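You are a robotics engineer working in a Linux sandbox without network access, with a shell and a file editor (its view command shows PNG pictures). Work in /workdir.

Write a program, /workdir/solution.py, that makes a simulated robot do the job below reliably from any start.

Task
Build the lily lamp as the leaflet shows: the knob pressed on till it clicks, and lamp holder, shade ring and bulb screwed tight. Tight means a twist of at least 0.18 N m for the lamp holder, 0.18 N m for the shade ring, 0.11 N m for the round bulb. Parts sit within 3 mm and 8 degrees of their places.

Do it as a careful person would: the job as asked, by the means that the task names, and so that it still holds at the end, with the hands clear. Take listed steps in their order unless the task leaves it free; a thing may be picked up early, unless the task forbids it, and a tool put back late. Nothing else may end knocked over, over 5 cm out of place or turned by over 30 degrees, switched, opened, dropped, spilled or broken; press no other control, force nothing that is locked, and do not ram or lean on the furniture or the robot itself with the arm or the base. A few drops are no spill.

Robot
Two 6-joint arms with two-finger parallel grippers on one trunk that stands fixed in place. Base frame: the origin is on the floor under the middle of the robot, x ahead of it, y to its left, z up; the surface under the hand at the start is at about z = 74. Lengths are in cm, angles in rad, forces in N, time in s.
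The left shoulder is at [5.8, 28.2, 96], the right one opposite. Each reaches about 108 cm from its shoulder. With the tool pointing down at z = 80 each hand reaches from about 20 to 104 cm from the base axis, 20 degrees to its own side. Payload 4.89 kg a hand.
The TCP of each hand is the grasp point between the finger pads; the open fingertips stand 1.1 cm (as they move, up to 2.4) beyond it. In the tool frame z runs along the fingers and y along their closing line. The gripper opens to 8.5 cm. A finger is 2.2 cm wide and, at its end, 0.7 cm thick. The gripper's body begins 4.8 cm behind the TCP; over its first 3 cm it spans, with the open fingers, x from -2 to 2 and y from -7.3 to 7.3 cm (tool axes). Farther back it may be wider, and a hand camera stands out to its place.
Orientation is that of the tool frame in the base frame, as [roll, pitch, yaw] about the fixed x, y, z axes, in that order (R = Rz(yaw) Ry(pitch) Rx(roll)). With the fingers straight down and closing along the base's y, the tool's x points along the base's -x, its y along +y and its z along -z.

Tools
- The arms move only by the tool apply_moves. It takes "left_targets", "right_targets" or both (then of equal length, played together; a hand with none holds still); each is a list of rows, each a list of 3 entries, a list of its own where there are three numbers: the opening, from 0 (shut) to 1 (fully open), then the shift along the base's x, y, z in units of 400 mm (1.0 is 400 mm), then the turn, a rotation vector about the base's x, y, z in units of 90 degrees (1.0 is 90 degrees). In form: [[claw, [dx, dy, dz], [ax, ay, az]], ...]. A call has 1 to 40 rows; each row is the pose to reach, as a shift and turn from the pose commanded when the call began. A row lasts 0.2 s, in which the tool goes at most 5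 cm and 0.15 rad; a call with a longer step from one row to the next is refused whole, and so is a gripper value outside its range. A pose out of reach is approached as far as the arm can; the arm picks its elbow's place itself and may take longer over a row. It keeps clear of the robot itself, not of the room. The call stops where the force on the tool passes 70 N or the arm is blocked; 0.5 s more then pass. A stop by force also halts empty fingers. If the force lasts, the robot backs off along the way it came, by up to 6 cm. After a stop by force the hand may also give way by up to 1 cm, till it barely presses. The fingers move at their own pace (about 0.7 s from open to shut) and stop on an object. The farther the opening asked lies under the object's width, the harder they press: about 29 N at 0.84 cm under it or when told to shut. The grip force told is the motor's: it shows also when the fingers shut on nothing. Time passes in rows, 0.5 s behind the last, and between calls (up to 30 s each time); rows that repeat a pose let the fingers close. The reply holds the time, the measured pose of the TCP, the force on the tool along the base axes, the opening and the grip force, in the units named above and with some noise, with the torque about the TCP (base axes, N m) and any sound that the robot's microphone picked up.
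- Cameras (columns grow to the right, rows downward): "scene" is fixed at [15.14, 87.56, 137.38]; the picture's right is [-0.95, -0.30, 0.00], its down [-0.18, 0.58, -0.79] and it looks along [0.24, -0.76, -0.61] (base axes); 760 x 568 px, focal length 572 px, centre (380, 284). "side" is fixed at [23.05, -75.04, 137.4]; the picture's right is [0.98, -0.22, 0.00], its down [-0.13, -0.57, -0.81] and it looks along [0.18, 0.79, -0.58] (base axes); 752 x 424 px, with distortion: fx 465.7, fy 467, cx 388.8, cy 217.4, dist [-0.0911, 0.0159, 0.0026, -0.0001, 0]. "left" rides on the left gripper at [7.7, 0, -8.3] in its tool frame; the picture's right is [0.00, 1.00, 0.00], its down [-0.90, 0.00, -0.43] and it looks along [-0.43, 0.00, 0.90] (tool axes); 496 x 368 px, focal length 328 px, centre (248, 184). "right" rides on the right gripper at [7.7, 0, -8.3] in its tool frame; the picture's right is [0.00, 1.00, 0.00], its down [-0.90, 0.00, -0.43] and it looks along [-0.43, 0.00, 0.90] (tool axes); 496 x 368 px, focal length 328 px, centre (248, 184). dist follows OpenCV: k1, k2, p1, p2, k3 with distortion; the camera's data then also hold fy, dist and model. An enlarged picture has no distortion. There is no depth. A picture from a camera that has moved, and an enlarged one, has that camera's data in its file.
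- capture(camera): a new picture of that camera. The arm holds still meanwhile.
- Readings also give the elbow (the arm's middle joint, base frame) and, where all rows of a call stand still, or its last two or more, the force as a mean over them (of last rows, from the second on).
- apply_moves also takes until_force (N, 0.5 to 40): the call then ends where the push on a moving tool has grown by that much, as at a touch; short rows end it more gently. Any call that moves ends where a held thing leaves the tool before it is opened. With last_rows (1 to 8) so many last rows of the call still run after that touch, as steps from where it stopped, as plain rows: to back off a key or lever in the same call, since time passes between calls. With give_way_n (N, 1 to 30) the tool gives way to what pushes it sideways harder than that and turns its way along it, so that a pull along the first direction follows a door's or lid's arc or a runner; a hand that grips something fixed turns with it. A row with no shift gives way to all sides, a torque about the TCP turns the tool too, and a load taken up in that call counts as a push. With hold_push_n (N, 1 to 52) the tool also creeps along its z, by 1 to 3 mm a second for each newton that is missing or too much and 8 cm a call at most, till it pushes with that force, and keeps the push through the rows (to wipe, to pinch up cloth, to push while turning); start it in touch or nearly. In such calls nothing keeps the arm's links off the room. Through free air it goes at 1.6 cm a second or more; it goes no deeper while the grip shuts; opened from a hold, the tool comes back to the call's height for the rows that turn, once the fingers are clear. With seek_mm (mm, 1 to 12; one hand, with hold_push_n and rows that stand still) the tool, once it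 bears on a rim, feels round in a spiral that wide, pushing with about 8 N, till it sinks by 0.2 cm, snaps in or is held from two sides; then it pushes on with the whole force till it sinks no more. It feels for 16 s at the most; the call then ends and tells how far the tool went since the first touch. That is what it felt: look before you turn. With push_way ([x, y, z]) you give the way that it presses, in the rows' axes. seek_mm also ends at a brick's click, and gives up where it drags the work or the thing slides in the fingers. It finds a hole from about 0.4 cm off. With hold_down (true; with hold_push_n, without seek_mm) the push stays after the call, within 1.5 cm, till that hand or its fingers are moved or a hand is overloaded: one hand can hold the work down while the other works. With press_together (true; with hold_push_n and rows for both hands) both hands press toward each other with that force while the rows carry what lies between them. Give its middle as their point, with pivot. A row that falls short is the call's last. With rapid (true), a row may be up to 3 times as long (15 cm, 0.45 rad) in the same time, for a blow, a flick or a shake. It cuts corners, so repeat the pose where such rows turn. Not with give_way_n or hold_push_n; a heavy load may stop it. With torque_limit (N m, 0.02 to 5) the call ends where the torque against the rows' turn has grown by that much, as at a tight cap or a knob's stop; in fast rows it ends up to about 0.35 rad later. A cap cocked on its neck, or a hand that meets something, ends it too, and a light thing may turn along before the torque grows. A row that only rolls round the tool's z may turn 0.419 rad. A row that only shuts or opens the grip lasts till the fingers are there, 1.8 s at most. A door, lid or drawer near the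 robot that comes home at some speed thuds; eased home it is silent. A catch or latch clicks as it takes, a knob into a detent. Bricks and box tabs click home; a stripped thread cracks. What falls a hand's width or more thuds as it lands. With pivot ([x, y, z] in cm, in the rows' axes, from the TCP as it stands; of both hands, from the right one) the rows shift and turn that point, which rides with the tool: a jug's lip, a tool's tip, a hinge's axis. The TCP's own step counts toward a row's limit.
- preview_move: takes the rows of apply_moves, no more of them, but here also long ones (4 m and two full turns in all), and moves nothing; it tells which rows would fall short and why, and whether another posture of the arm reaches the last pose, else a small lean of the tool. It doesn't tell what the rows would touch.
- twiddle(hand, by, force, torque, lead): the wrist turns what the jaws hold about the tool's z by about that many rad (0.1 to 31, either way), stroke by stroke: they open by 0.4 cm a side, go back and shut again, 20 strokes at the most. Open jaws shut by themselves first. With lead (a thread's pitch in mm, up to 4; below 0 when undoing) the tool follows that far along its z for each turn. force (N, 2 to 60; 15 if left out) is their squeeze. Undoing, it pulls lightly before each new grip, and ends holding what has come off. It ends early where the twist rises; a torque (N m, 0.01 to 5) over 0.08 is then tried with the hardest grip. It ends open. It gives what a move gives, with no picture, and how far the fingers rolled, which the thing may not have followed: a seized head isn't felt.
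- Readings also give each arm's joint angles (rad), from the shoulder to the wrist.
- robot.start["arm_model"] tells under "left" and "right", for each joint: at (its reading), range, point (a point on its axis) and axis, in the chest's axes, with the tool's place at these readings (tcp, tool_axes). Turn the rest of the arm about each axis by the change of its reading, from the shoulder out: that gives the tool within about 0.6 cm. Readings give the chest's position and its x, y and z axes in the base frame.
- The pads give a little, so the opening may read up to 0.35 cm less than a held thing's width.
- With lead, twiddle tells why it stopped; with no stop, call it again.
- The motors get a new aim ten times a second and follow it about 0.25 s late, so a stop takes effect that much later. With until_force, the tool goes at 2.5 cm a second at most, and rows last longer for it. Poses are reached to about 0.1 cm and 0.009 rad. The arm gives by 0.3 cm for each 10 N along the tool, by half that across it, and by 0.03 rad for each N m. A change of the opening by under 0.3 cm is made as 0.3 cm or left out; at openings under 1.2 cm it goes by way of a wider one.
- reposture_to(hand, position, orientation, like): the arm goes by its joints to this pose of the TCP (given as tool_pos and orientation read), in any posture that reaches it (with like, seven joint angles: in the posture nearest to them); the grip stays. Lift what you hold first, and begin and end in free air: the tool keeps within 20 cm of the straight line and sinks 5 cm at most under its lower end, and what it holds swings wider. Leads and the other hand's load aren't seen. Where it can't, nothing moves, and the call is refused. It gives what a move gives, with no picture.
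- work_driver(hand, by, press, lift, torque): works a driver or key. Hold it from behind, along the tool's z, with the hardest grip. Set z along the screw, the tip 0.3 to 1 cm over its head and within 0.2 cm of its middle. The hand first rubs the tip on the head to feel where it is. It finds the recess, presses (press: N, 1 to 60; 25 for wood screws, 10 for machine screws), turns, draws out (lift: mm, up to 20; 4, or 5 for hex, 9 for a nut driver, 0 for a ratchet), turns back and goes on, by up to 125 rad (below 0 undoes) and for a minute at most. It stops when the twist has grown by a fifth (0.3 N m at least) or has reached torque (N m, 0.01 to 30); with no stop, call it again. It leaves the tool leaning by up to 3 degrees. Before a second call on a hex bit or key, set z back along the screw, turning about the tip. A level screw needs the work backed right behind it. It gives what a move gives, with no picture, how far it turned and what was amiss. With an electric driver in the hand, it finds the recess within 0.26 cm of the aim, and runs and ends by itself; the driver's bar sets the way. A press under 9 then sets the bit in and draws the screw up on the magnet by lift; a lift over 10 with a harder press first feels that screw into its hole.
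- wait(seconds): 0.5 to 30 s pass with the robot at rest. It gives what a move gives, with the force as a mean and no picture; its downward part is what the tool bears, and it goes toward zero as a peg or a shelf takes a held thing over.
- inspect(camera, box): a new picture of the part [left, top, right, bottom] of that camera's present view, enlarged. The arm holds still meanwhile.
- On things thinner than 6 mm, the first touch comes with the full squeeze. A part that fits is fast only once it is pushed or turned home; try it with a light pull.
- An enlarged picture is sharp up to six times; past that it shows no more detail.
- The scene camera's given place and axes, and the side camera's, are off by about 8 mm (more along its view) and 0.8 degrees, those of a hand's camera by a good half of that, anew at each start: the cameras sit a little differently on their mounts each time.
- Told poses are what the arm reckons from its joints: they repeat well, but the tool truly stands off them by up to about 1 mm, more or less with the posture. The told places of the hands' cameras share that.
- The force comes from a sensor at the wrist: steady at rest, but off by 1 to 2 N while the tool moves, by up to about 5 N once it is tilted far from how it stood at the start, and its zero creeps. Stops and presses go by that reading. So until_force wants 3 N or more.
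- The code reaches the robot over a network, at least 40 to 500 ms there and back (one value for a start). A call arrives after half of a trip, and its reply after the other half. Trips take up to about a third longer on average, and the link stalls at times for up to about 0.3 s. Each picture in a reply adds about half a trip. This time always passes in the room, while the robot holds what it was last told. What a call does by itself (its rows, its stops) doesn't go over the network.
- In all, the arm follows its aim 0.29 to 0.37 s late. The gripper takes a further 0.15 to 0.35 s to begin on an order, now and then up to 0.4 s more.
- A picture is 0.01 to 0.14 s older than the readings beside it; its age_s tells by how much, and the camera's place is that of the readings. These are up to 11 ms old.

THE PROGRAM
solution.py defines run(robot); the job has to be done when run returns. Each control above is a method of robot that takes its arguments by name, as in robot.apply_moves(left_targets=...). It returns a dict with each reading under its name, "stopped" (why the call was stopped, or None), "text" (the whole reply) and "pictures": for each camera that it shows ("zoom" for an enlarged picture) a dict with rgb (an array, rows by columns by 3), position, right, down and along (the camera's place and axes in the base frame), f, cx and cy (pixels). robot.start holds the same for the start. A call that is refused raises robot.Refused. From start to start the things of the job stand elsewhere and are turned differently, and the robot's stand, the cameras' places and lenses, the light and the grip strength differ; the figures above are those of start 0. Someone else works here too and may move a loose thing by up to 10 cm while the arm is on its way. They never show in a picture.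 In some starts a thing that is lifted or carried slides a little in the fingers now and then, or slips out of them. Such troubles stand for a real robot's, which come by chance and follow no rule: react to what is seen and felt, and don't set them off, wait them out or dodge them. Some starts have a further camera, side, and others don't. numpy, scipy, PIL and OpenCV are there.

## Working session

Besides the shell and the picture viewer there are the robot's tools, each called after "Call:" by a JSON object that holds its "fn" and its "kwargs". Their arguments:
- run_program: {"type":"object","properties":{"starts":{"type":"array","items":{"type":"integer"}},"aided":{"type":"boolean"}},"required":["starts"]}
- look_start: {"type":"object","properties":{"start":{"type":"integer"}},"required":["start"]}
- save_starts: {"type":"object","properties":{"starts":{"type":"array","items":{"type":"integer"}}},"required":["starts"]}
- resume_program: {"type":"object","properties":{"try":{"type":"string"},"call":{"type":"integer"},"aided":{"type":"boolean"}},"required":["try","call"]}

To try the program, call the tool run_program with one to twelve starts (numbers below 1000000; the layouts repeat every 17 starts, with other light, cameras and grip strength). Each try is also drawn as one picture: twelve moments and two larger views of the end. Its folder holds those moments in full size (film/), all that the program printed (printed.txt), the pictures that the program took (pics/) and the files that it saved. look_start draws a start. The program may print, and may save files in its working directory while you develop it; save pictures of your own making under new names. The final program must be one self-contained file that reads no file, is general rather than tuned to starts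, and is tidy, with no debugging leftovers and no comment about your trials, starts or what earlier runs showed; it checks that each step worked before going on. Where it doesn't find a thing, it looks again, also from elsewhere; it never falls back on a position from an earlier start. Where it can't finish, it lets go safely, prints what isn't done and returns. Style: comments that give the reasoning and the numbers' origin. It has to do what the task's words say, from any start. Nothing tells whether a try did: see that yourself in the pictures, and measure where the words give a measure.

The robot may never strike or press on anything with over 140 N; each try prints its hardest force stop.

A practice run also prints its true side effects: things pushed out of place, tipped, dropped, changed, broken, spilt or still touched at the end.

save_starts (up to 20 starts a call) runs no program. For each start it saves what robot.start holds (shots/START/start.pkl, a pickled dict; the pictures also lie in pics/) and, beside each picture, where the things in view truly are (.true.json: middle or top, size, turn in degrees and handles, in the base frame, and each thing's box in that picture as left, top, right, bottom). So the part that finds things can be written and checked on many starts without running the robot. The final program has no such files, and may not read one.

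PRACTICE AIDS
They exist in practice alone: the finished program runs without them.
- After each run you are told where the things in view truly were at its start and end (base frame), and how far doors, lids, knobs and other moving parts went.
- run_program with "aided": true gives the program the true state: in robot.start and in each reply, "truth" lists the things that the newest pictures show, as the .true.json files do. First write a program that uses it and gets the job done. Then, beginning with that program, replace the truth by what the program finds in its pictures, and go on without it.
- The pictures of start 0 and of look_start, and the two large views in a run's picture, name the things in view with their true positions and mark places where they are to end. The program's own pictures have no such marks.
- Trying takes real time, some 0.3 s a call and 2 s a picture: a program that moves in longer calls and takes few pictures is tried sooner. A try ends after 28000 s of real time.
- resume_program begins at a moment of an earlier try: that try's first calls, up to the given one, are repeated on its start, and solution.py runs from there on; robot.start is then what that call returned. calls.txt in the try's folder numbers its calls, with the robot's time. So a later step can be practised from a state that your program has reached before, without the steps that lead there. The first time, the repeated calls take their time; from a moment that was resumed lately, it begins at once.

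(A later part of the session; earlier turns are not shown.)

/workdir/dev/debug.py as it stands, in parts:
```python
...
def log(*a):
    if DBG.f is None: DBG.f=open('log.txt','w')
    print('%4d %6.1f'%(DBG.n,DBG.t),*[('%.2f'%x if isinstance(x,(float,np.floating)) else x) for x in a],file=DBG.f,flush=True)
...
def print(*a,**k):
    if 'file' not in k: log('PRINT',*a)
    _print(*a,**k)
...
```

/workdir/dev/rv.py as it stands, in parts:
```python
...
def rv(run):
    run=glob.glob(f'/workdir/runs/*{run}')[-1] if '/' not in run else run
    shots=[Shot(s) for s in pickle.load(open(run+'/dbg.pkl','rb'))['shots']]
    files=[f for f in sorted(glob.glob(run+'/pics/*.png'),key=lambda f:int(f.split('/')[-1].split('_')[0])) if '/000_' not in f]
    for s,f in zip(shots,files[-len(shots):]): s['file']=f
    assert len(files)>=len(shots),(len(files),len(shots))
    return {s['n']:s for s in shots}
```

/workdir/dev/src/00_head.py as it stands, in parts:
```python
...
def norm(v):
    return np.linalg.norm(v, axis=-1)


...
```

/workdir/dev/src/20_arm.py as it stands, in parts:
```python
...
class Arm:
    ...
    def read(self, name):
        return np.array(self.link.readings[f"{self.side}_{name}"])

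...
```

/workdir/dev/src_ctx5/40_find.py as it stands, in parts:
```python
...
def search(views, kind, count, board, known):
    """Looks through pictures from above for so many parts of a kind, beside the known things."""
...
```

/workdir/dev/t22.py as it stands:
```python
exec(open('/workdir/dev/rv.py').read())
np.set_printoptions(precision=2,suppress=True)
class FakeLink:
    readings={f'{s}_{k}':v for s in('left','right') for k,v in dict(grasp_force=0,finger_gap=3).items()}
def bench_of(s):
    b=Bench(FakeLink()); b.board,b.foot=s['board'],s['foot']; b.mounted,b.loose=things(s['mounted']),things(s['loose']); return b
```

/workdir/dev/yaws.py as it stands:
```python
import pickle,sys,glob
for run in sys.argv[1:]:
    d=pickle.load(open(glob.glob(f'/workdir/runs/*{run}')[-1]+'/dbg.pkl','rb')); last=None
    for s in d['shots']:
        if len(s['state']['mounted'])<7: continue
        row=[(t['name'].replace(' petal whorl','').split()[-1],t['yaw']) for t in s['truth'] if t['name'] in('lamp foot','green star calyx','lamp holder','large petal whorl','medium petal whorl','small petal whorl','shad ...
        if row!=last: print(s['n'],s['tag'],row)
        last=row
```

```bash
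cd /workdir; grep -v "fit \|colour\|fit_lamp" runs/025_start35/log.txt | cut -c1-190 | awk '$1>=425 && $1<=515' | grep -v "feel False"; python dev/yaws.py 025_start35 | cut -c1-200 | tail -5
```

```text
 431  989.8     ramp [0.15 0.15 0.19 0.22 0.29]
 437 1001.9   threaded err [-0.04  0.03 -0.05] tilt 2/0
 437 1001.9   confirm seen err [-0.04  0.03 -0.05] tilt 2/0 SEAT err [-0.01  0.01 -0.01] tilt 0/0
 437 1001.9 == mount 12 bulb
 437 1001.9   move_aside [ 58.48 -19.99  74.9 ] tilt 0.00
 437 1001.9   take bulb right [ 63.48 -24.6   76.53] lean 41 30 cost 1.63
 444 1026.5   took gap 3.93
 446 1031.6   load moved [-0.01  0.01 -0.01] [0.8  1.03 1.55] old err [-0.   -0.05  0.02] tilt 0/1 new err [-0.02 -0.04  0.03] tilt 1/1
 451 1042.1     feel True [-1.19  4.    0.1 ] bottom [-15.52 -24.99   0.05] F [ 2.2 -1.4  0.8] 
 457 1053.6 examine bulb [ 58.48 -19.99  78.23] -> [ 58.52 -19.96  78.23] tilt 0 err [ 0.02 -0.06  0.03] tilt 0/0
 462 1068.0   sight left moved [-0.02  0.07] 0.00 err [-0.03  0.07  0.  ] tilt 0/0 yawerr 1.0
 462 1068.0   take bulb left [ 58.52 -19.96  78.23] lean 0 0 cost 0.57
 468 1087.2   took gap 4.05
 470 1091.9   load moved [ 0.01 -0.02 -0.27] [-5.72 -7.57 -3.18] old err [ 0.12  0.12 -0.29] tilt 0/11 new err [-0.07  0.13 -0.  ] tilt 9/11
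 471 1091.9   aim moved [ 0.03 -0.05] 0.00 err [0.   0.02 0.  ] tilt 0/0 yawerr 1.0
 473 1096.8     feel True [-2.86  3.5   0.4 ] bottom [-0.01 -0.03 19.02] F [0.4 0.1 0.7] 
 474 1098.3     feel True [-1.37  4.    0.1 ] bottom [-0.02 -0.03 19.02] F [0.4 0.1 0.8] 
 475 1106.9     turn True roll 0.94 z 24.55 22.97 F [-0.7  0.1 -0.6] M [ 0.04 -0.11 -0.01] gap 3.96
 478 1117.3   load moved [-0.25 -0.01  0.06] [-0.53 -7.09  0.62] old err [-0.48  0.6  -0.49] tilt 0/57 new err [-0.76  0.89 -0.57] tilt 7/57
 479 1117.3 PRINT Step 13: the lamp isn't where it was.
 480 1119.3 == put_down
 488 1138.2 == take_stock
 506 1183.9   sight left moved [-1.08  0.15] -6.66 err [-0.06  0.04  0.  ] tilt 0/0 yawerr 1.4
 506 1183.9   threaded None
 511 1198.5 examine bulb [ 57.3  -20.68  77.11] -> [ 57.49 -20.68  76.53] tilt 71 err [ 0.09  0.02 -1.17] tilt 71/61
 511 1198.5 stock 1 + 12
 511 1198.5 == mount 12 bulb
 511 1198.5   move_aside [ 58.51 -20.    74.9 ] tilt 0.00
 511 1198.5   take bulb right [ 57.49 -20.68  76.53] lean 31 40 cost 2.17
 514 1206.0 PRINT Step 13: the bulb isn't where it was.
 514 1206.0 == take_stock
351 measure_load [('foot', -91.0), ('calyx', -90.0), ('large', -88.0), ('medium', 62.0), ('holder', -55.0)]
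371 measure_load [('foot', -91.0), ('calyx', -90.0), ('large', -88.0), ('medium', 62.0), ('small', -28.0), ('holder', -55.0)]
396 measure_load [('foot', -91.0), ('calyx', -90.0), ('large', -88.0), ('medium', 62.0), ('small', -28.0), ('holder', -55.0), ('ring', 36.0)]
435 lamp_views [('foot', -91.0), ('calyx', -91.0), ('large', -90.0), ('medium', 60.0), ('small', -30.0), ('holder', -56.0), ('ring', -153.0)]
478 measure_load [('foot', -98.0), ('calyx', -98.0), ('large', -104.0), ('medium', 46.0), ('small', -44.0), ('holder', -73.0), ('ring', -161.0)]
```

```bash
cd /workdir; for r in runs/025_* runs/021_*; do awk -v r=${r##*/} '/take bulb .* lean 0 0/{f=1} f&&/took gap/{g=$NF} f&&/load moved/{print r,g,$0; f=0}' $r/log.txt; done | cut -c1-200; cat > dev/t36.py <<'EOF'
exec(open('/workdir/dev/t22.py').read())
S=rv('025_start35'); S2=rv('025_start30')
print([(n,s['tag']) for n,s in S.items() if 460<n<480]); n2=[n for n,s in S2.items() if s['tag']=='measure_load'][-1]
fs=[S[465]['file'] if 465 in S else S[464]['file'],S[470]['file'],S[478]['file'],S2[n2]['file']]
I=[cv2.resize(cv2.imread(f),(496,368)) for f in fs]
cv2.imwrite('/workdir/v/a.png',np.vstack([np.hstack(I[:2]),np.hstack(I[2:])]))
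EOF
python dev/t36.py
```

```text
025_start30 4.00  529 1288.2   load moved [-0.02 -0.01 -0.02] [1.   0.53 0.93] old err [ 0.04 -0.02  0.02] tilt 0/1 new err [0.06 0.   0.04] tilt 1/1
025_start32 4.00  604 1580.5   load moved [ 0.02 -0.    0.02] [0.47 0.21 1.13] old err [-0.    0.03  0.02] tilt 0/1 new err [0.02 0.02 0.01] tilt 1/1
025_start35 4.05  470 1091.9   load moved [ 0.01 -0.02 -0.27] [-5.72 -7.57 -3.18] old err [ 0.12  0.12 -0.29] tilt 0/11 new err [-0.07  0.13 -0.  ] tilt 9/11
025_start38 3.92  590 1478.3   load moved [-0.02 -0.01 -0.02] [-0.29  0.6   1.74] old err [-0.05 -0.01 -0.02] tilt 0/1 new err [-0.06 -0.01  0.  ] tilt 1/1
025_start41 4.00  529 1448.5   load moved [-0.01 -0.01 -0.01] [ 0.05  0.19 -2.04] old err [-0.03  0.04  0.  ] tilt 0/0 new err [-0.03  0.05  0.01] tilt 0/0
025_start42 4.03  504 1284.2   load moved [-0.02  0.01 -0.02] [-0.07  0.34 -1.11] old err [0.03 0.   0.04] tilt 0/0 new err [ 0.01 -0.02  0.06] tilt 1/0
025_start43 4.05  561 1454.6   load moved [-0.   -0.02 -0.  ] [-0.2   0.44 -2.6 ] old err [-0.07  0.02  0.04] tilt 0/0 new err [-0.07  0.03  0.04] tilt 0/0
025_start44 4.04  496 1239.6   load moved [ 0.  0. -0.] [0.01 0.04 1.48] old err [ 0.02 -0.04  0.01] tilt 0/0 new err [ 0.02 -0.04  0.01] tilt 0/0
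025_start45 4.00  483 1213.4   load moved [ 0.01 -0.    0.01] [-0.15  0.34 -3.88] old err [-0.07 -0.02  0.06] tilt 0/0 new err [-0.05 -0.02  0.05] tilt 0/0
025_start46 4.00  492 1337.9   load moved [-0.03 -0.01 -0.02] [ 0.12  0.2  -1.73] old err [-0.04 -0.07 -0.03] tilt 0/0 new err [-0.06 -0.06 -0.01] tilt 0/0
021_start31 4.05  516 1315.5   load moved [-0.08  0.01 -0.06] [ 5.97  0.11 -0.47] old err [ 0.05 -0.09 -0.14] tilt 0/6 new err [-0.05  0.01 -0.07] tilt 6/6
021_start33 4.00  498 1229.6   load moved [-0.03 -0.01 -0.02] [ 0.    0.26 -2.  ] old err [ 0.02 -0.04  0.06] tilt 0/0 new err [-0.01 -0.04  0.08] tilt 0/0
021_start39 4.00  570 1440.3   load moved [0.   0.01 0.  ] [-0.07  0.31  3.56] old err [0.   0.   0.04] tilt 0/0 new err [-0.01 -0.01  0.04] tilt 0/0
021_start40 3.92  520 1296.0   load moved [0.03 0.01 0.03] [ 0.31  0.35 -0.51] old err [-0.01  0.03  0.03] tilt 0/1 new err [0.02 0.   0.01] tilt 1/1
[(462, 'lamp_views'), (465, 'take'), (470, 'measure_load'), (471, 'aim_at_lamp'), (478, 'measure_load'), (479, 'aim_at_lamp')]
```

View /workdir/v/a.png

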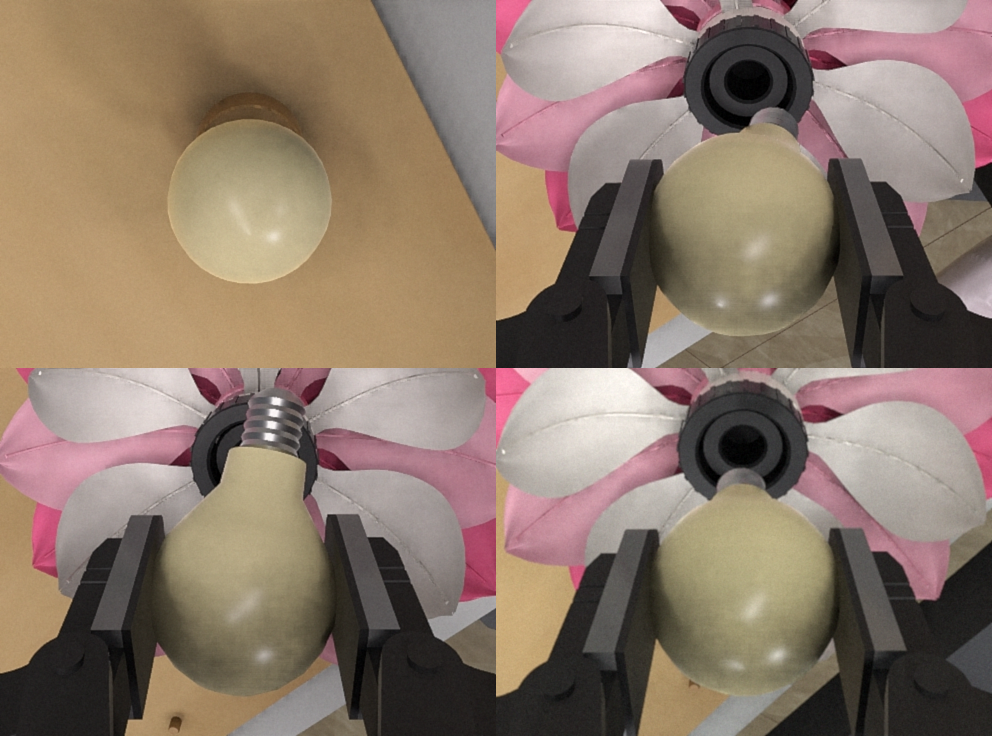

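```bash
cd /workdir; cat > dev/slips.py <<'EOF'
import sys,glob,re,numpy as np
for b in sys.argv[1:]:
  for run in sorted(glob.glob(f'/workdir/runs/{b}_*')):
    kind=None; first=False
    for l in open(run+'/log.txt'):
        m=re.search(r'  take (.*?) (left|right) .*lean (\d+)',l)
        if m: kind=m[1]+' lean '+m[3]; first=True
        if 'load moved' in l:
            v=[np.array(x.split(),float) for x in re.findall(r'\[([^\]]*)\]',l)]; t=re.findall(r'tilt (\d+)/(\d+)',l)
            fold=lambda x:min(int(x),abs(180-int(x)))
            if len(v)==4 and (np.linalg.norm(v[2])>0.2 or np.linalg.norm(v[3])>0.2 or abs(fold(t[0][0])-fold(t[0][1]))>3 or abs(fold(t[1][0])-fold(t[1][1]))>2): print(run[-7:],kind,'FIRST' if first else '',l.strip()[:170].replace('load moved',''))
            first=False
EOF
python dev/slips.py 021 025
```

```text
start30 leaf lean 25 FIRST 162  414.0    [ 0.01 -0.02  0.01] [ 0.05 -2.27  0.03] old err [0.07 0.03 0.13] tilt 0/2 yawerr -0.3 new err [0.1  0.   0.28] tilt 3/2 yawerr -0.3
start30 leaf lean 20 FIRST 202  516.0    [-0.06 -0.02 -0.04] [3.61 2.38 8.82] old err [0.66 0.17 0.05] tilt 0/2 yawerr 8.9 new err [ 0.05 -0.07 -0.02] tilt 3/2 yawerr -0.6
start31 bulb lean 0 FIRST 516 1315.5    [-0.08  0.01 -0.06] [ 5.97  0.11 -0.47] old err [ 0.05 -0.09 -0.14] tilt 0/6 new err [-0.05  0.01 -0.07] tilt 6/6
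start33 shade ring lean 0 FIRST 421 1033.3    [ 0.16 -0.02 -0.2 ] [-0.06 -0.41 -1.52] old err [0.04 0.06 0.04] tilt 0/0 new err [ 0.15 -0.05  0.24] tilt 1/0
start34 leaf lean 50 FIRST 206  617.5    [-0.   -0.03 -0.  ] [ 2.68  0.99 -2.03] old err [-0.22 -0.07  0.05] tilt 0/0 yawerr -3.1 new err [-0.01  0.04  0.06] tilt 1/0 yawerr 0.2
start34 sleeve lean 50 FIRST 226  675.0    [-0.05 -0.01 -0.04] [ 0.36 -2.23  0.4 ] old err [ 0.01 -0.05 -0.07] tilt 0/180 new err [ 0.03 -0.05 -0.01] tilt 3/180
start34 bulb lean 20  532 1489.4    [0.01 0.01 0.  ] [-7.   -5.26 -6.5 ] old err [-0.06 -0.08  0.11] tilt 0/1 new err [0.03 0.14 0.14] tilt 11/1
start34 bulb lean 20  539 1512.6    [ 0.02 -0.01  0.02] [4.92 3.93 5.48] old err [0.11 0.11 0.15] tilt 1/9 new err [ 0.   -0.04  0.14] tilt 6/9
start35 shade ring lean 0 FIRST 478 1083.0    [ 0.09  0.   -0.64] [ 0.06 -0.44  1.2 ] old err [-0.01 -0.03 -0.48] tilt 0/1 new err [ 0.05 -0.08  0.16] tilt 0/1
start39 leaf lean 0 FIRST 230  608.6    [-0.1   0.   -0.08] [-0.05  1.63 -9.26] old err [-0.61 -0.2   0.07] tilt 0/1 yawerr -9.0 new err [0.08 0.   0.05] tilt 2/1 yawerr 0.3
start40 knob lean 10  114  296.9    [ 0.05  0.   -0.55] [-0.1   1.7  -0.63] old err [-0.02 -0.02 -0.33] tilt 0/0 new err [-0.19 -0.02  0.19] tilt 1/0
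start40 leaf lean 0 FIRST 198  533.3    [-0.14  0.01 -0.11] [ 0.03 -4.51  7.35] old err [ 0.5   0.22 -0.25] tilt 0/3 yawerr 7.1 new err [ 0.   -0.    0.15] tilt 5/3 yawerr -0.3
start30 leaf lean 35 FIRST 202  515.2    [ 0.06 -0.01  0.05] [ 0.05  3.73 -0.04] old err [ 0.06 -0.12  0.08] tilt 0/1 yawerr 0.2 new err [ 0.04 -0.08 -0.18] tilt 3/1 yawerr 0.3
start30 shade ring lean 20 FIRST 412  990.3    [ 0.14 -0.01 -0.22] [-0.24 -1.15  0.64] old err [-0.03  0.05  0.08] tilt 0/0 new err [-0.07  0.02  0.33] tilt 1/0
start32 leaf lean 40 FIRST 274  752.8    [ 0.01 -0.01  0.01] [ 0.18  4.97 -0.13] old err [-0.02  0.02 -0.02] tilt 0/0 yawerr 0.3 new err [-0.01 -0.   -0.36] tilt 5/0 yawerr 0.5
start32 leaf lean 40  280  770.3    [ 0.01 -0.   -0.31] [-0.05  0.12  0.1 ] old err [ 0.02  0.17 -0.24] tilt 0/2 yawerr -0.0 new err [ 0.03 -0.    0.01] tilt 0/2 yawerr -0.1
start32 lamp holder lean 0 FIRST 358  957.8    [ 0.14 -0.03  0.12] [0.   0.06 2.25] old err [-0.01 -0.03  0.34] tilt 0/0 new err [0.11 0.04 0.22] tilt 0/0
start32 shade ring lean 13 FIRST 506 1320.4    [0.15 0.03 0.11] [ 1.39 -0.3   1.98] old err [-0.19 -0.09  0.16] tilt 0/1 new err [-0.1  -0.1  -0.01] tilt 0/1
start35 bulb lean 0 FIRST 470 1091.9    [ 0.01 -0.02 -0.27] [-5.72 -7.57 -3.18] old err [ 0.12  0.12 -0.29] tilt 0/11 new err [-0.07  0.13 -0.  ] tilt 9/11
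start35 bulb lean 0  478 1117.3    [-0.25 -0.01  0.06] [-0.53 -7.09  0.62] old err [-0.48  0.6  -0.49] tilt 0/57 new err [-0.76  0.89 -0.57] tilt 7/57
start36 knob lean 10 FIRST 115  326.0    [-0.06  0.01  0.41] [-0.01 -0.93  0.06] old err [0.   0.06 0.43] tilt 0/2 new err [0.01 0.07 0.02] tilt 1/2
start36 knob lean 10  121  336.5    [ 0.08 -0.01 -0.24] [ 2.2  11.68 -7.59] old err [ 0.07  0.03 -0.2 ] tilt 0/14 new err [0.03 0.08 0.05] tilt 12/14
start36 knob lean 10  123  340.4    [ 0.02 -0.    0.02] [0.14 0.22 0.  ] old err [0.08 0.03 0.08] tilt 0/5 new err [0.07 0.05 0.07] tilt 0/5
start36 knob lean 10  129  350.3    [-0.03  0.   -0.02] [ 0.13  4.03 -0.67] old err [0.05 0.08 0.07] tilt 0/8 new err [0.05 0.06 0.09] tilt 4/8
start36 knob lean 10  131  353.7    [ 0. -0.  0.] [ 0.09 -0.2  -0.36] old err [0.03 0.09 0.03] tilt 0/6 new err [0.03 0.09 0.02] tilt 0/6
start36 leaf lean 30 FIRST 175  478.1    [ 0.03 -0.    0.03] [-0.71 -3.25  1.  ] old err [-0.13 -0.07  0.14] tilt 0/2 yawerr 1.6 new err [-0.03  0.03 -0.04] tilt 3/2 yawerr 0.4
start36 leaf lean 30 FIRST 215  585.6    [-0.08 -0.01 -0.06] [ -8.08   0.31 -13.76] old err [-0.02 -0.    0.29] tilt 0/5 yawerr -1.2 new err [0.97 0.59 0.35] tilt 0/5 yawerr 14.8
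start36 leaf lean 30  221  600.9    [-0. -0.  0.] [-0.41 -1.19 -0.38] old err [1.17 0.19 0.22] tilt 3/6 yawerr 14.5 new err [1.2  0.21 0.28] tilt 2/6 yawerr 15.0
start36 leaf lean 2 FIRST 289  781.6    [-0.28 -0.    0.21] [-0.01 -4.73 -5.28] old err [-0.52 -0.14  0.07] tilt 0/2 yawerr -5.5 new err [-0.01 -0.1   0.15] tilt 5/2 yawerr -0.2
start36 sleeve lean 50 FIRST 310  835.8    [-0.  0. -0.] [0.81 5.03 0.89] old err [-0.03  0.04  0.12] tilt 0/179 new err [-0.05  0.06  0.12] tilt 5/179
start36 sleeve lean 50  316  851.0    [0.   0.01 0.  ] [-1.71 -0.07 -1.85] old err [-0.02  0.03  0.05] tilt 0/175 new err [-0.02  0.04  0.04] tilt 0/175
start38 knob lean 10  117  306.8    [ 0.25 -0.   -0.65] [ 0.1   1.8  -0.76] old err [ 0.01 -0.14 -0.47] tilt 0/29 new err [-0.04  0.01  0.21] tilt 2/29
start38 knob lean 10  120  312.0    [-0.28  0.01  0.26] [ 0.1  23.61 -0.72] old err [-0.08  0.08  0.21] tilt 0/28 new err [-0.01 -0.09 -0.07] tilt 23/28
start38 leaf lean 0 FIRST 309  792.4    [-0.12 -0.   -0.09] [  0.26  -1.9  -10.72] old err [-0.86 -0.09  0.05] tilt 0/1 yawerr -11.2 new err [-0.06 -0.01  0.27] tilt 2/1 yawerr -0.5
start38 bulb lean 51 FIRST 566 1416.8    [ 0.   -0.01  0.  ] [-0.07  1.5  -1.02] old err [-0.16 -0.04  0.15] tilt 0/1 new err [-0.17 -0.08  0.15] tilt 2/1
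start38 bulb lean 51  571 1428.4    [0.01 0.   0.01] [-0.12 -0.05  0.01] old err [-0.19 -0.09  0.18] tilt 0/1 new err [-0.19 -0.1   0.17] tilt 0/1
start41 leaf lean 0 FIRST 198  566.6    [-0.02  0.   -0.02] [ 0.15 -2.63 -9.59] old err [-0.64 -0.35  0.01] tilt 0/1 yawerr -10.0 new err [-0.05 -0.03  0.2 ] tilt 3/1 yawerr -0.4
start41 shade ring lean 0 FIRST 451 1236.6    [ 0.13 -0.01 -0.24] [-0.08  0.56 -2.99] old err [ 0.03 -0.    0.02] tilt 0/0 new err [ 0.13 -0.1   0.26] tilt 1/0
start42 shade ring lean 10 FIRST 409 1034.5    [ 0.1   0.02 -0.52] [-0.45 -0.14  2.07] old err [ 0.    0.02 -0.34] tilt 0/1 new err [-0.02  0.03  0.2 ] tilt 0/1
start43 leaf lean 0 FIRST 214  578.5    [-0.25  0.01  0.01] [ -0.06   0.81 -16.29] old err [-1.14 -0.54  0.03] tilt 0/0 yawerr -16.7 new err [ 0.06 -0.11 -0.04] tilt 1/0 yawerr -0.4
start43 lamp holder lean 0 FIRST 331  885.1    [0.06 0.02 0.05] [ 0.43 -0.06  2.39] old err [-0.01 -0.1   0.24] tilt 0/1 new err [ 0.02 -0.15  0.19] tilt 1/1
start44 leaf lean 0 FIRST 196  522.3    [-0.07 -0.01 -0.05] [  0.38  -3.17 -10.61] old err [-0.71 -0.22 -0.  ] tilt 0/0 yawerr -10.8 new err [-0.03  0.11  0.27] tilt 4/0 yawerr -0.2
start44 shade ring lean 0 FIRST 416 1037.7    [ 0.16 -0.01 -0.21] [-0.06 -0.67 -0.47] old err [ 0.    0.02 -0.03] tilt 1/1 new err [ 0.12 -0.09  0.18] tilt 0/1
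start45 leaf lean 10 FIRST 190  487.4    [-0.02  0.   -0.01] [ 1.05 -1.89 -5.7 ] old err [ 0.18 -0.29  0.02] tilt 0/0 yawerr -5.1 new err [0.02 0.09 0.15] tilt 2/0 yawerr 0.7
start45 bulb lean 46  464 1159.0    [-0.02 -0.   -0.01] [3.99 4.02 0.35] old err [-0.09  0.11 -0.05] tilt 1/6 new err [-0.03  0.01 -0.02] tilt 7/6
start46 leaf lean 10 FIRST 152  434.4    [-0.03 -0.01 -0.02] [-3.41  0.4  -6.05] old err [0.37 0.15 0.01] tilt 0/1 yawerr -5.3 new err [-0.05 -0.05  0.02] tilt 0/1 yawerr 1.6
start46 leaf lean 0 FIRST 192  540.3    [-0.37 -0.01 -0.04] [ -0.21   1.75 -14.74] old err [-1.1  -0.35  0.2 ] tilt 0/3 yawerr -14.4 new err [ 0.11 -0.07  0.12] tilt 2/3 yawerr 0.3
```

```bash
cd /workdir && ls dev dev/src && wc -l dev/src/*
```

```text
dev:
base0.py
cal0.py
debug.py
e1.py
e2.py
e3.py
e4.py
e4h.py
e5.py
e6.py
e7.py
ed.py
fit.pkl
fit2.pkl
fit3_calyx.pkl
fit3_large.pkl
fit3_leaf.pkl
fit3_medium.pkl
fit3_small.pkl
kin0.py
leaflet.py
lib.py
mk.py
mont.py
mounts.pkl
moved.py
off.py
partfit.py
partfit2.py
partfit3.py
rv.py
shapefit.py
shapes0.py
showdata.py
slips.py
src
src_ctx4
src_ctx5
summ.py
t22.py
t30.py
t31.py
t32.py
t33.py
t34.py
t35.py
t36.py
t_measure.py
vis.py
x1.py
x1h.py
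x2.py
x40.py
x_knob.py
x_seek.py
yaws.py

dev/src:
00_head.py
10_shapes.py
12_parts.py
15_hand.py
20_arm.py
30_edges.py
40_find.py
45_lamp.py
50_plan.py
60_bench.py
70_build.py
   106 dev/src/00_head.py
    86 dev/src/10_shapes.py
    94 dev/src/12_parts.py
    39 dev/src/15_hand.py
   217 dev/src/20_arm.py
   215 dev/src/30_edges.py
   245 dev/src/40_find.py
    82 dev/src/45_lamp.py
   217 dev/src/50_plan.py
   306 dev/src/60_bench.py
   412 dev/src/70_build.py
  2019 total
```

```bash
cd /workdir && cat dev/src/00_head.py dev/src/10_shapes.py dev/src/12_parts.py dev/src/15_hand.py
```

```text
"""Builds the lily lamp of the leaflet with two arms and their hand cameras.

Every part has a measured shape model. The hand cameras find the parts by fitting
these models to the edges in their pictures; a planner then picks a hand and a grip
that can both take a part and bring it home without touching anything else. What the
hand holds is measured again before it goes onto the lamp, and each step is checked
by feel and in a picture before the next begins.

Lengths are in cm, angles in rad, forces in N. A pose is a 4 x 4 matrix.
"""
import contextlib
import functools
import itertools

import cv2
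import numpy as np
from scipy.spatial import cKDTree
from scipy.spatial.transform import Rotation

UP = np.array([0.0, 0.0, 1.0])
DEG = np.pi / 180
TURN = 2 * np.pi


class Setback(Exception):
    """A step went wrong in a way that a new look and a new try may mend."""


class OutOfReach(Setback):
    """An arm can't get to a pose; it has touched nothing."""


# --------------------------------------------------------------------------- poses

def rot(vector):
    """Rotation matrix of a rotation vector."""
    return cv2.Rodrigues(np.asarray(vector, float))[0]


def rotvec(matrix):
    return Rotation.from_matrix(matrix[:3, :3]).as_rotvec()


def pose(place=(0, 0, 0), axes=None):
    T = np.eye(4)
    T[:3, 3] = place
    if axes is not None:
        T[:3, :3] = axes
    return T


def shift(x=0.0, y=0.0, z=0.0):
    return pose((x, y, z))


def spin(x=0.0, y=0.0, z=0.0):
    return pose(axes=rot((x, y, z)))


def inverse(T):
    return pose(-T[:3, :3].T @ T[:3, 3], T[:3, :3].T)


def carry(T, points):
    """Points given in the frame T, told in the frame that T itself is given in."""
    return np.asarray(points, float) @ T[:3, :3].T + T[:3, 3]


def norm(v):
    return np.linalg.norm(v, axis=-1)


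def unit(v):
    return v / np.maximum(norm(v), 1e-9)[..., None]


def wrap(angle, period=TURN):
    return (angle + period / 2) % period - period / 2


def between(a, b):
    """The shortest rotation vector that takes direction a to direction b."""
    axis = np.cross(a, b)
    return unit(axis) * np.arctan2(norm(axis), a @ b)


def tilt_of(T):
    return np.arccos(np.clip(T[2, 2], -1, 1))


def yaw_of(T):
    """The turn about the upright that is left when the tilt is taken out."""
    return np.arctan2(T[1, 0] - T[0, 1], T[0, 0] + T[1, 1])


def upright(place, yaw=0.0):
    return pose(place, rot((0, 0, yaw)))


def raised(T, height):
    return shift(z=max(0.0, height - T[2, 3])) @ T


# The tool with its fingers straight down and closing along y; its camera is towards -x.
FINGERS_DOWN = spin(y=np.pi)


# -------------------------------------------------------------------------- shapes

class Shape:
    """A mesh of four-cornered faces, made of grids of points (rows x columns x 3)."""

    def __init__(self, grids):
        points, faces = [], []
        for grid in grids:
            index = sum(map(len, points)) + np.arange(grid.shape[0] * grid.shape[1]).reshape(grid.shape[:2])
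            faces.append(np.stack([index[:-1, :-1], index[:-1, 1:], index[1:, 1:], index[1:, :-1]], -1).reshape(-1, 4))
            points.append(grid.reshape(-1, 3))
        self.points, merged = np.unique(np.round(np.vstack(points), 5) + 0.0, axis=0, return_inverse=True)
        self.faces = merged.ravel()[np.vstack(faces)]
        self.corners = self.points[self.faces]
        self.normals = unit(np.cross(self.corners[:, 2] - self.corners[:, 0], self.corners[:, 3] - self.corners[:, 1]))
        self.triangles = np.vstack([self.corners[:, :3], self.corners[:, [0, 2, 3]]])
        self.middle = (self.points.min(0) + self.points.max(0)) / 2
        self.radius = norm(self.points - self.middle).max()
        sides = {}
        for number, face in enumerate(self.faces):
            for a, b in zip(face, np.roll(face, 1)):
                if a != b:
                    sides.setdefault((min(a, b), max(a, b)), []).append(number)
        self.edges = np.array(list(sides))
        self.beside = np.array([(faces[0], faces[-1]) for faces in sides.values()])
        bend = (self.normals[self.beside[:, 0]] * self.normals[self.beside[:, 1]]).sum(1)
        # Free rims and creases of over 35 degrees show from any side; other edges only as outline.
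        self.sharp = (self.beside[:, 0] == self.beside[:, 1]) | (bend < np.cos(35 * DEG))
        self.clouds = {}

    def cloud(self, spacing):
        """Points all over the surface, about so far apart."""
        if spacing not in self.clouds:
            patches = []
            for a, b, c, d in self.corners:
                u, v = (np.linspace(0, 1, int(length / spacing * 1.4) + 2)
                        for length in (max(norm(b - a), norm(c - d)), max(norm(d - a), norm(c - b))))
                near, far = a + u[:, None] * (b - a), d + u[:, None] * (c - d)
                patches.append((near + v[:, None, None] * (far - near)).reshape(-1, 3))
            points = np.vstack(patches)
            self.clouds[spacing] = points[np.unique(np.round(points / spacing), axis=0, return_index=True)[1]]
        return self.clouds[spacing]

    def lines(self, eye, spacing):
        """Points, with their directions, on the edges that an eye at this place may see."""
        facing = ((self.corners[:, 0] - eye) * self.normals).sum(1) > 0
        edges = self.edges[self.sharp | (facing[self.beside[:, 0]] != facing[self.beside[:, 1]])]
        start, way = self.points[edges[:, 0]], self.points[edges[:, 1]] - self.points[edges[:, 0]]
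        ends = np.cumsum(norm(way))
        at = np.arange(spacing / 2, ends[-1], spacing)
        which = np.searchsorted(ends, at)
        share = 1 - (ends[which] - at) / norm(way)[which]
        return start[which] + share[:, None] * way[which], unit(way[which])


def turned(profile, place=(0, 0, 0), sides=32):
    """The grid of a body of revolution with this profile of (radius, height)."""
    radius, height = np.array(profile, float).T[:, :, None]
    angle = np.linspace(0, TURN, sides + 1)
    return np.stack([radius * np.cos(angle), radius * np.sin(angle), height + 0 * angle], -1) + place


def tube(radius, height, bore, mouth):
    """The grid of a hub or sleeve, whose bore is chamfered out to mouth at both ends."""
    cut = mouth - bore
    return turned([(mouth, 0), (radius, 0), (radius, height), (mouth, height),
                   (bore, height - cut), (bore, cut), (mouth, 0)])


def petals(count, rows):
    """Grids of petals; a row is the distance from the axis, the half width there, and
    the heights of the rim and of the midrib."""
    reach, width, rim, rib = np.array(rows, float).T[:, :, None]
    across = np.linspace(-1, 1, 5)
    grid = np.stack([reach + 0 * across, width * across, rib + (rim - rib) * across ** 2], -1)
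    return [carry(spin(z=TURN * i / count), grid) for i in range(count)]


def block(low, high):
    """The grids of a box."""
    (x0, y0, z0), (x1, y1, z1) = low, high
    ring = [(x0, y0), (x1, y0), (x1, y1), (x0, y1), (x0, y0)]
    return [np.array([[(x, y, z) for x, y in ring] for z in (z0, z1)], float)] + [
        np.array([[(x, y, z) for x in (x0, x1)] for y in (y0, y1)], float) for z in (z0, z1)]


# --------------------------------------------------------------------------- parts

class Kind:
    """What is known of a kind of part. Its frame has the origin in the middle of its
    underside, z along its axis and x along a petal."""

    def __init__(self, name, grids, paints, period=0.0, reversible=False, painted=(0, np.inf),
                 tilts=(0, 18, 36, 144, 162, 180), lying=0):
        self.name, self.shape = name, Shape(grids)
        self.paints, self.painted = paints, painted     # its materials, and between which heights
        self.tilts = np.array(tilts) * DEG              # how it can rest, the usual way first
        self.lying = lying * DEG        # its tilt when it lies on flat ground, if it can
        self.period = period            # the turn after which it looks the same; 0 if it is round
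        self.reversible = reversible    # the same either way up
        self.height = grids[0][..., 2].max()            # of its body or hub


class Thing:
    """A part and where it is. A threaded part is on the lamp, but not yet as it should be."""

    def __init__(self, kind, T, threaded=False):
        self.kind, self.pose, self.threaded = kind, T, threaded

    @property
    def middle(self):
        return carry(self.pose, self.kind.shape.middle)

    @property
    def model(self):
        return self.kind.shape, self.pose

    def cloud(self, spacing=0.3):
        return carry(self.pose, self.kind.shape.cloud(spacing))


# All sizes were fitted to close pictures of the parts, to about 0.2 mm for the round bodies.
FOOT_RADIUS, FOOT_TOP, ROD_RADIUS, ROD_TOP = 6.38, 2.2, 0.485, 14.97
SHAFT, SHAFT_LENGTH = np.array([3.4, -2.6, FOOT_TOP]), 1.0
GLOBE_HEIGHT, GLOBE_RADIUS = 4.61, 2.055
WHORL_HUB = tube(2.05, 1.17, 1.40, 1.50)

FOOT = Kind("lamp foot", [
    turned([(0, 0), (6.28, 0), (FOOT_RADIUS, 0.1)] + [(6.03 + 0.35 * np.cos(a), FOOT_TOP - 0.35 + 0.35 * np.sin(a))
                                               for a in np.linspace(0, np.pi / 2, 5)] + [(0, FOOT_TOP)], sides=64),
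    turned([(ROD_RADIUS, FOOT_TOP), (ROD_RADIUS, ROD_TOP - 0.1), (0.41, ROD_TOP), (0, ROD_TOP)], sides=16),
    turned([(0.265, 0), (0.265, SHAFT_LENGTH - 0.04), (0.25, SHAFT_LENGTH), (0, SHAFT_LENGTH)], SHAFT, 16)],
    ["olive"], TURN, painted=(0, FOOT_TOP), tilts=[0])
KNOB = Kind("knob", [turned([(0, 1), (0.28, 1), (0.28, 0.1), (0.4, 0), (1.0, 0), (1.11, 0.1), (1.11, 1.02),
                             (1.055, 1.04), (1.045, 1.495), (1.005, 1.59), (0, 1.59)])],
            ["brass"], tilts=(0, 18, 36, 90, 162, 180), lying=90)
SLEEVE = Kind("sleeve", [tube(1.09, 2.78, 0.533, 0.634)], ["dark green"], reversible=True, tilts=(0, 25, 65, 90), lying=90)
LEAF = Kind("leaf", [tube(1.185, 1.16, 0.52, 0.633)] + petals(1, [
    (1.08, 0.42, 0.26, 0.54), (1.57, 0.39, 0.47, 0.70), (2.06, 0.57, 0.68, 0.86), (2.71, 1.04, 0.99, 1.06),
    (3.53, 1.61, 1.38, 1.32), (4.51, 2.08, 1.85, 1.62), (5.57, 2.26, 2.26, 1.90), (6.64, 2.06, 2.48, 2.09),
    (7.62, 1.58, 2.50, 2.17), (8.35, 1.03, 2.43, 2.17), (8.92, 0.47, 2.32, 2.15), (9.25, 0.03, 2.23, 2.23)]),
    ["green", "dark green"], TURN)
CALYX = Kind("calyx", [tube(1.29, 1.16, 0.53, 0.635)] + petals(5, [
    (1.19, 0.41, 0.12, 0.32), (1.44, 0.39, 0.15, 0.34), (1.69, 0.48, 0.19, 0.37), (2.03, 0.70, 0.24, 0.39),
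    (2.45, 0.96, 0.30, 0.42), (2.95, 1.19, 0.38, 0.45), (3.49, 1.26, 0.44, 0.49), (4.04, 1.15, 0.49, 0.55),
    (4.54, 0.89, 0.52, 0.57), (4.92, 0.59, 0.55, 0.57), (5.21, 0.26, 0.56, 0.57), (5.38, 0.03, 0.57, 0.57)]),
    ["green", "dark green"], TURN / 5)
HOLDER = Kind("lamp holder", [turned([(0, 1), (0.45, 1), (0.45, 0.12), (0.57, 0), (2.09, 0), (2.09, 0.58),
                                      (1.36, 0.58), (1.36, 4.84), (1.30, 4.92), (0.82, 4.92), (0.72, 4.8),
                                      (0.72, 3.5), (0, 3.5)])], ["black"], tilts=(0, 18, 80, 100, 180), lying=100)
LARGE = Kind("large whorl", [WHORL_HUB] + petals(6, [
    (1.95, 0.56, 0.21, 0.31), (2.44, 0.52, 0.26, 0.31), (2.94, 0.73, 0.34, 0.34), (3.60, 1.35, 0.52, 0.39),
    (4.43, 2.21, 0.84, 0.52), (5.42, 2.93, 1.32, 0.76), (6.49, 3.20, 1.85, 1.16), (7.56, 2.99, 2.33, 1.70),
    (8.55, 2.40, 2.77, 2.25), (9.30, 1.65, 3.11, 2.75), (9.88, 0.78, 3.40, 3.25), (10.21, 0.03, 3.60, 3.60)]),
    ["deep pink"], TURN / 6)
MEDIUM = Kind("medium whorl", [WHORL_HUB] + petals(6, [
    (1.95, 0.59, 0.25, 0.24), (2.35, 0.54, 0.25, 0.25), (2.75, 0.65, 0.29, 0.26), (3.29, 1.08, 0.41, 0.31),
    (3.96, 1.74, 0.68, 0.41), (4.76, 2.39, 1.14, 0.63), (5.63, 2.78, 1.75, 1.02), (6.50, 2.75, 2.39, 1.60),
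    (7.30, 2.30, 3.01, 2.36), (7.90, 1.65, 3.53, 3.11), (8.37, 0.83, 3.96, 3.80), (8.64, 0.03, 4.25, 4.25)]),
    ["pale pink"], TURN / 6)
SMALL = Kind("small whorl", [WHORL_HUB] + petals(6, [
    (1.95, 0.59, 0.30, 0.23), (2.26, 0.54, 0.28, 0.24), (2.57, 0.59, 0.29, 0.25), (2.98, 0.79, 0.35, 0.28),
    (3.49, 1.24, 0.49, 0.33), (4.11, 1.77, 0.79, 0.45), (4.78, 2.20, 1.33, 0.70), (5.45, 2.43, 2.08, 1.20),
    (6.06, 2.23, 2.89, 1.99), (6.52, 1.70, 3.58, 2.87), (6.88, 0.94, 4.17, 3.72), (7.09, 0.03, 4.55, 4.55)]),
    ["white"], TURN / 6)
RING = Kind("shade ring", [tube(2.08, 1.185, 1.417, 1.52)], ["black"], reversible=True, tilts=(0, 18, 36, 90))
BULB = Kind("bulb", [turned([(0, 0), (0.39, 0), (0.67, 0.32), (0.67, 1.59), (0.91, 1.6), (0.965, 2.39), (1.353, 2.96)]
                            + [(GLOBE_RADIUS * np.cos(a), GLOBE_HEIGHT + GLOBE_RADIUS * np.sin(a))
                               for a in np.linspace(-0.5, np.pi / 2, 10)])],
            ["cream"], painted=(1.6, np.inf), tilts=(71, 0, 57, 85), lying=71)

# The wooden board under the parts, with two pegs and a stand for the bulb. Its frame has
# the origin in the middle of its top. The heights were found by touch.
TABLE_LEVEL, BOARD_LEVEL = 74.0, 74.9
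BOARD_HALF = np.array([17.5, 43.0])
BOARD = Shape(block((*-BOARD_HALF, TABLE_LEVEL - BOARD_LEVEL), (*BOARD_HALF, 0)))
STAND = Kind("bulb stand", [tube(1.6, 1.5, 0.75, 0.76)], ["wood"])
PEG = Kind("peg", [turned([(0.45, 0), (0.45, 1.5), (0, 1.5)], sides=12)], ["wood"])
FIXTURES = [(STAND, shift(-12.5, -25)), (PEG, shift(-13.5, 28.5)), (PEG, shift(-13.5, 40.5))]

# --------------------------------------------------------------------- the gripper

def tip_reach(gap):
    """How far the fingertips stand beyond the TCP; found by touching the board at these gaps."""
    return float(np.interp(gap, [0, 2.2, 3.2, 4.2, 5.5, 8.5], [2.40, 2.42, 2.33, 2.21, 2.0, 1.1]))


def finger_boxes(gap):
    """Boxes (low corner, high corner) round the fingers in the tool's frame, measured in
    pictures of one hand taken by the other: pad, its backing, the joint and the links."""
    y, tip = gap / 2, tip_reach(gap)
    one = [((-1.1, y, tip - 3.75), (1.1, y + 0.66, tip)),
           ((-0.75, y + 0.6, tip - 3.8), (0.75, y + 1.32, tip - 0.65)),
           ((-1.4, y, tip - 5.5), (1.4, y + 2.9, tip - 3.75)),
           ((-1.9, 0.4 * y + 0.6, -5.5), (1.9, 0.7 * y + 4.2, tip - 5.4))]
    return one + [((x0, -y1, z0), (x1, -y0, z1)) for (x0, y0, z0), (x1, y1, z1) in one]


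@functools.lru_cache(maxsize=64)
def finger_shape(gap):
    """The fingers as a screen for the camera, a millimetre too large so that their own
    edges aren't taken for those of a part."""
    return Shape([grid for low, high in finger_boxes(gap)
                  for grid in block(np.subtract(low, 0.1), np.add(high, 0.1))])


@functools.lru_cache(maxsize=64)
def hand_boxes(gap):
    """The middles and half sizes of boxes round the whole hand; the first four are the fingertips."""
    fingers, wide = finger_boxes(gap), 5.9 + 0.165 * gap
    boxes = np.array(fingers[:2] + fingers[4:6] + fingers[2:4] + fingers[6:] + [
        ((-2, -wide, -10.1), (2, wide, -4.8)),          # body
        ((-3.75, -3.75, -17), (3.75, 3.75, -10.1)),     # its round end
        ((-4.5, -4.5, -29), (4.5, 4.5, -17)),           # wrist
        ((-5.7, -1.5, -12), (-3.5, 1.5, -8.3)),         # connector
        ((3.5, -1.3, -12.5), (7, 1.3, -9)),             # camera's stalk
        ((6.6, -1.3, -11.3), (10, 1.3, -7.9))], np.float32)     # camera
    return boxes.mean(1), (boxes[:, 1] - boxes[:, 0]) / 2
```

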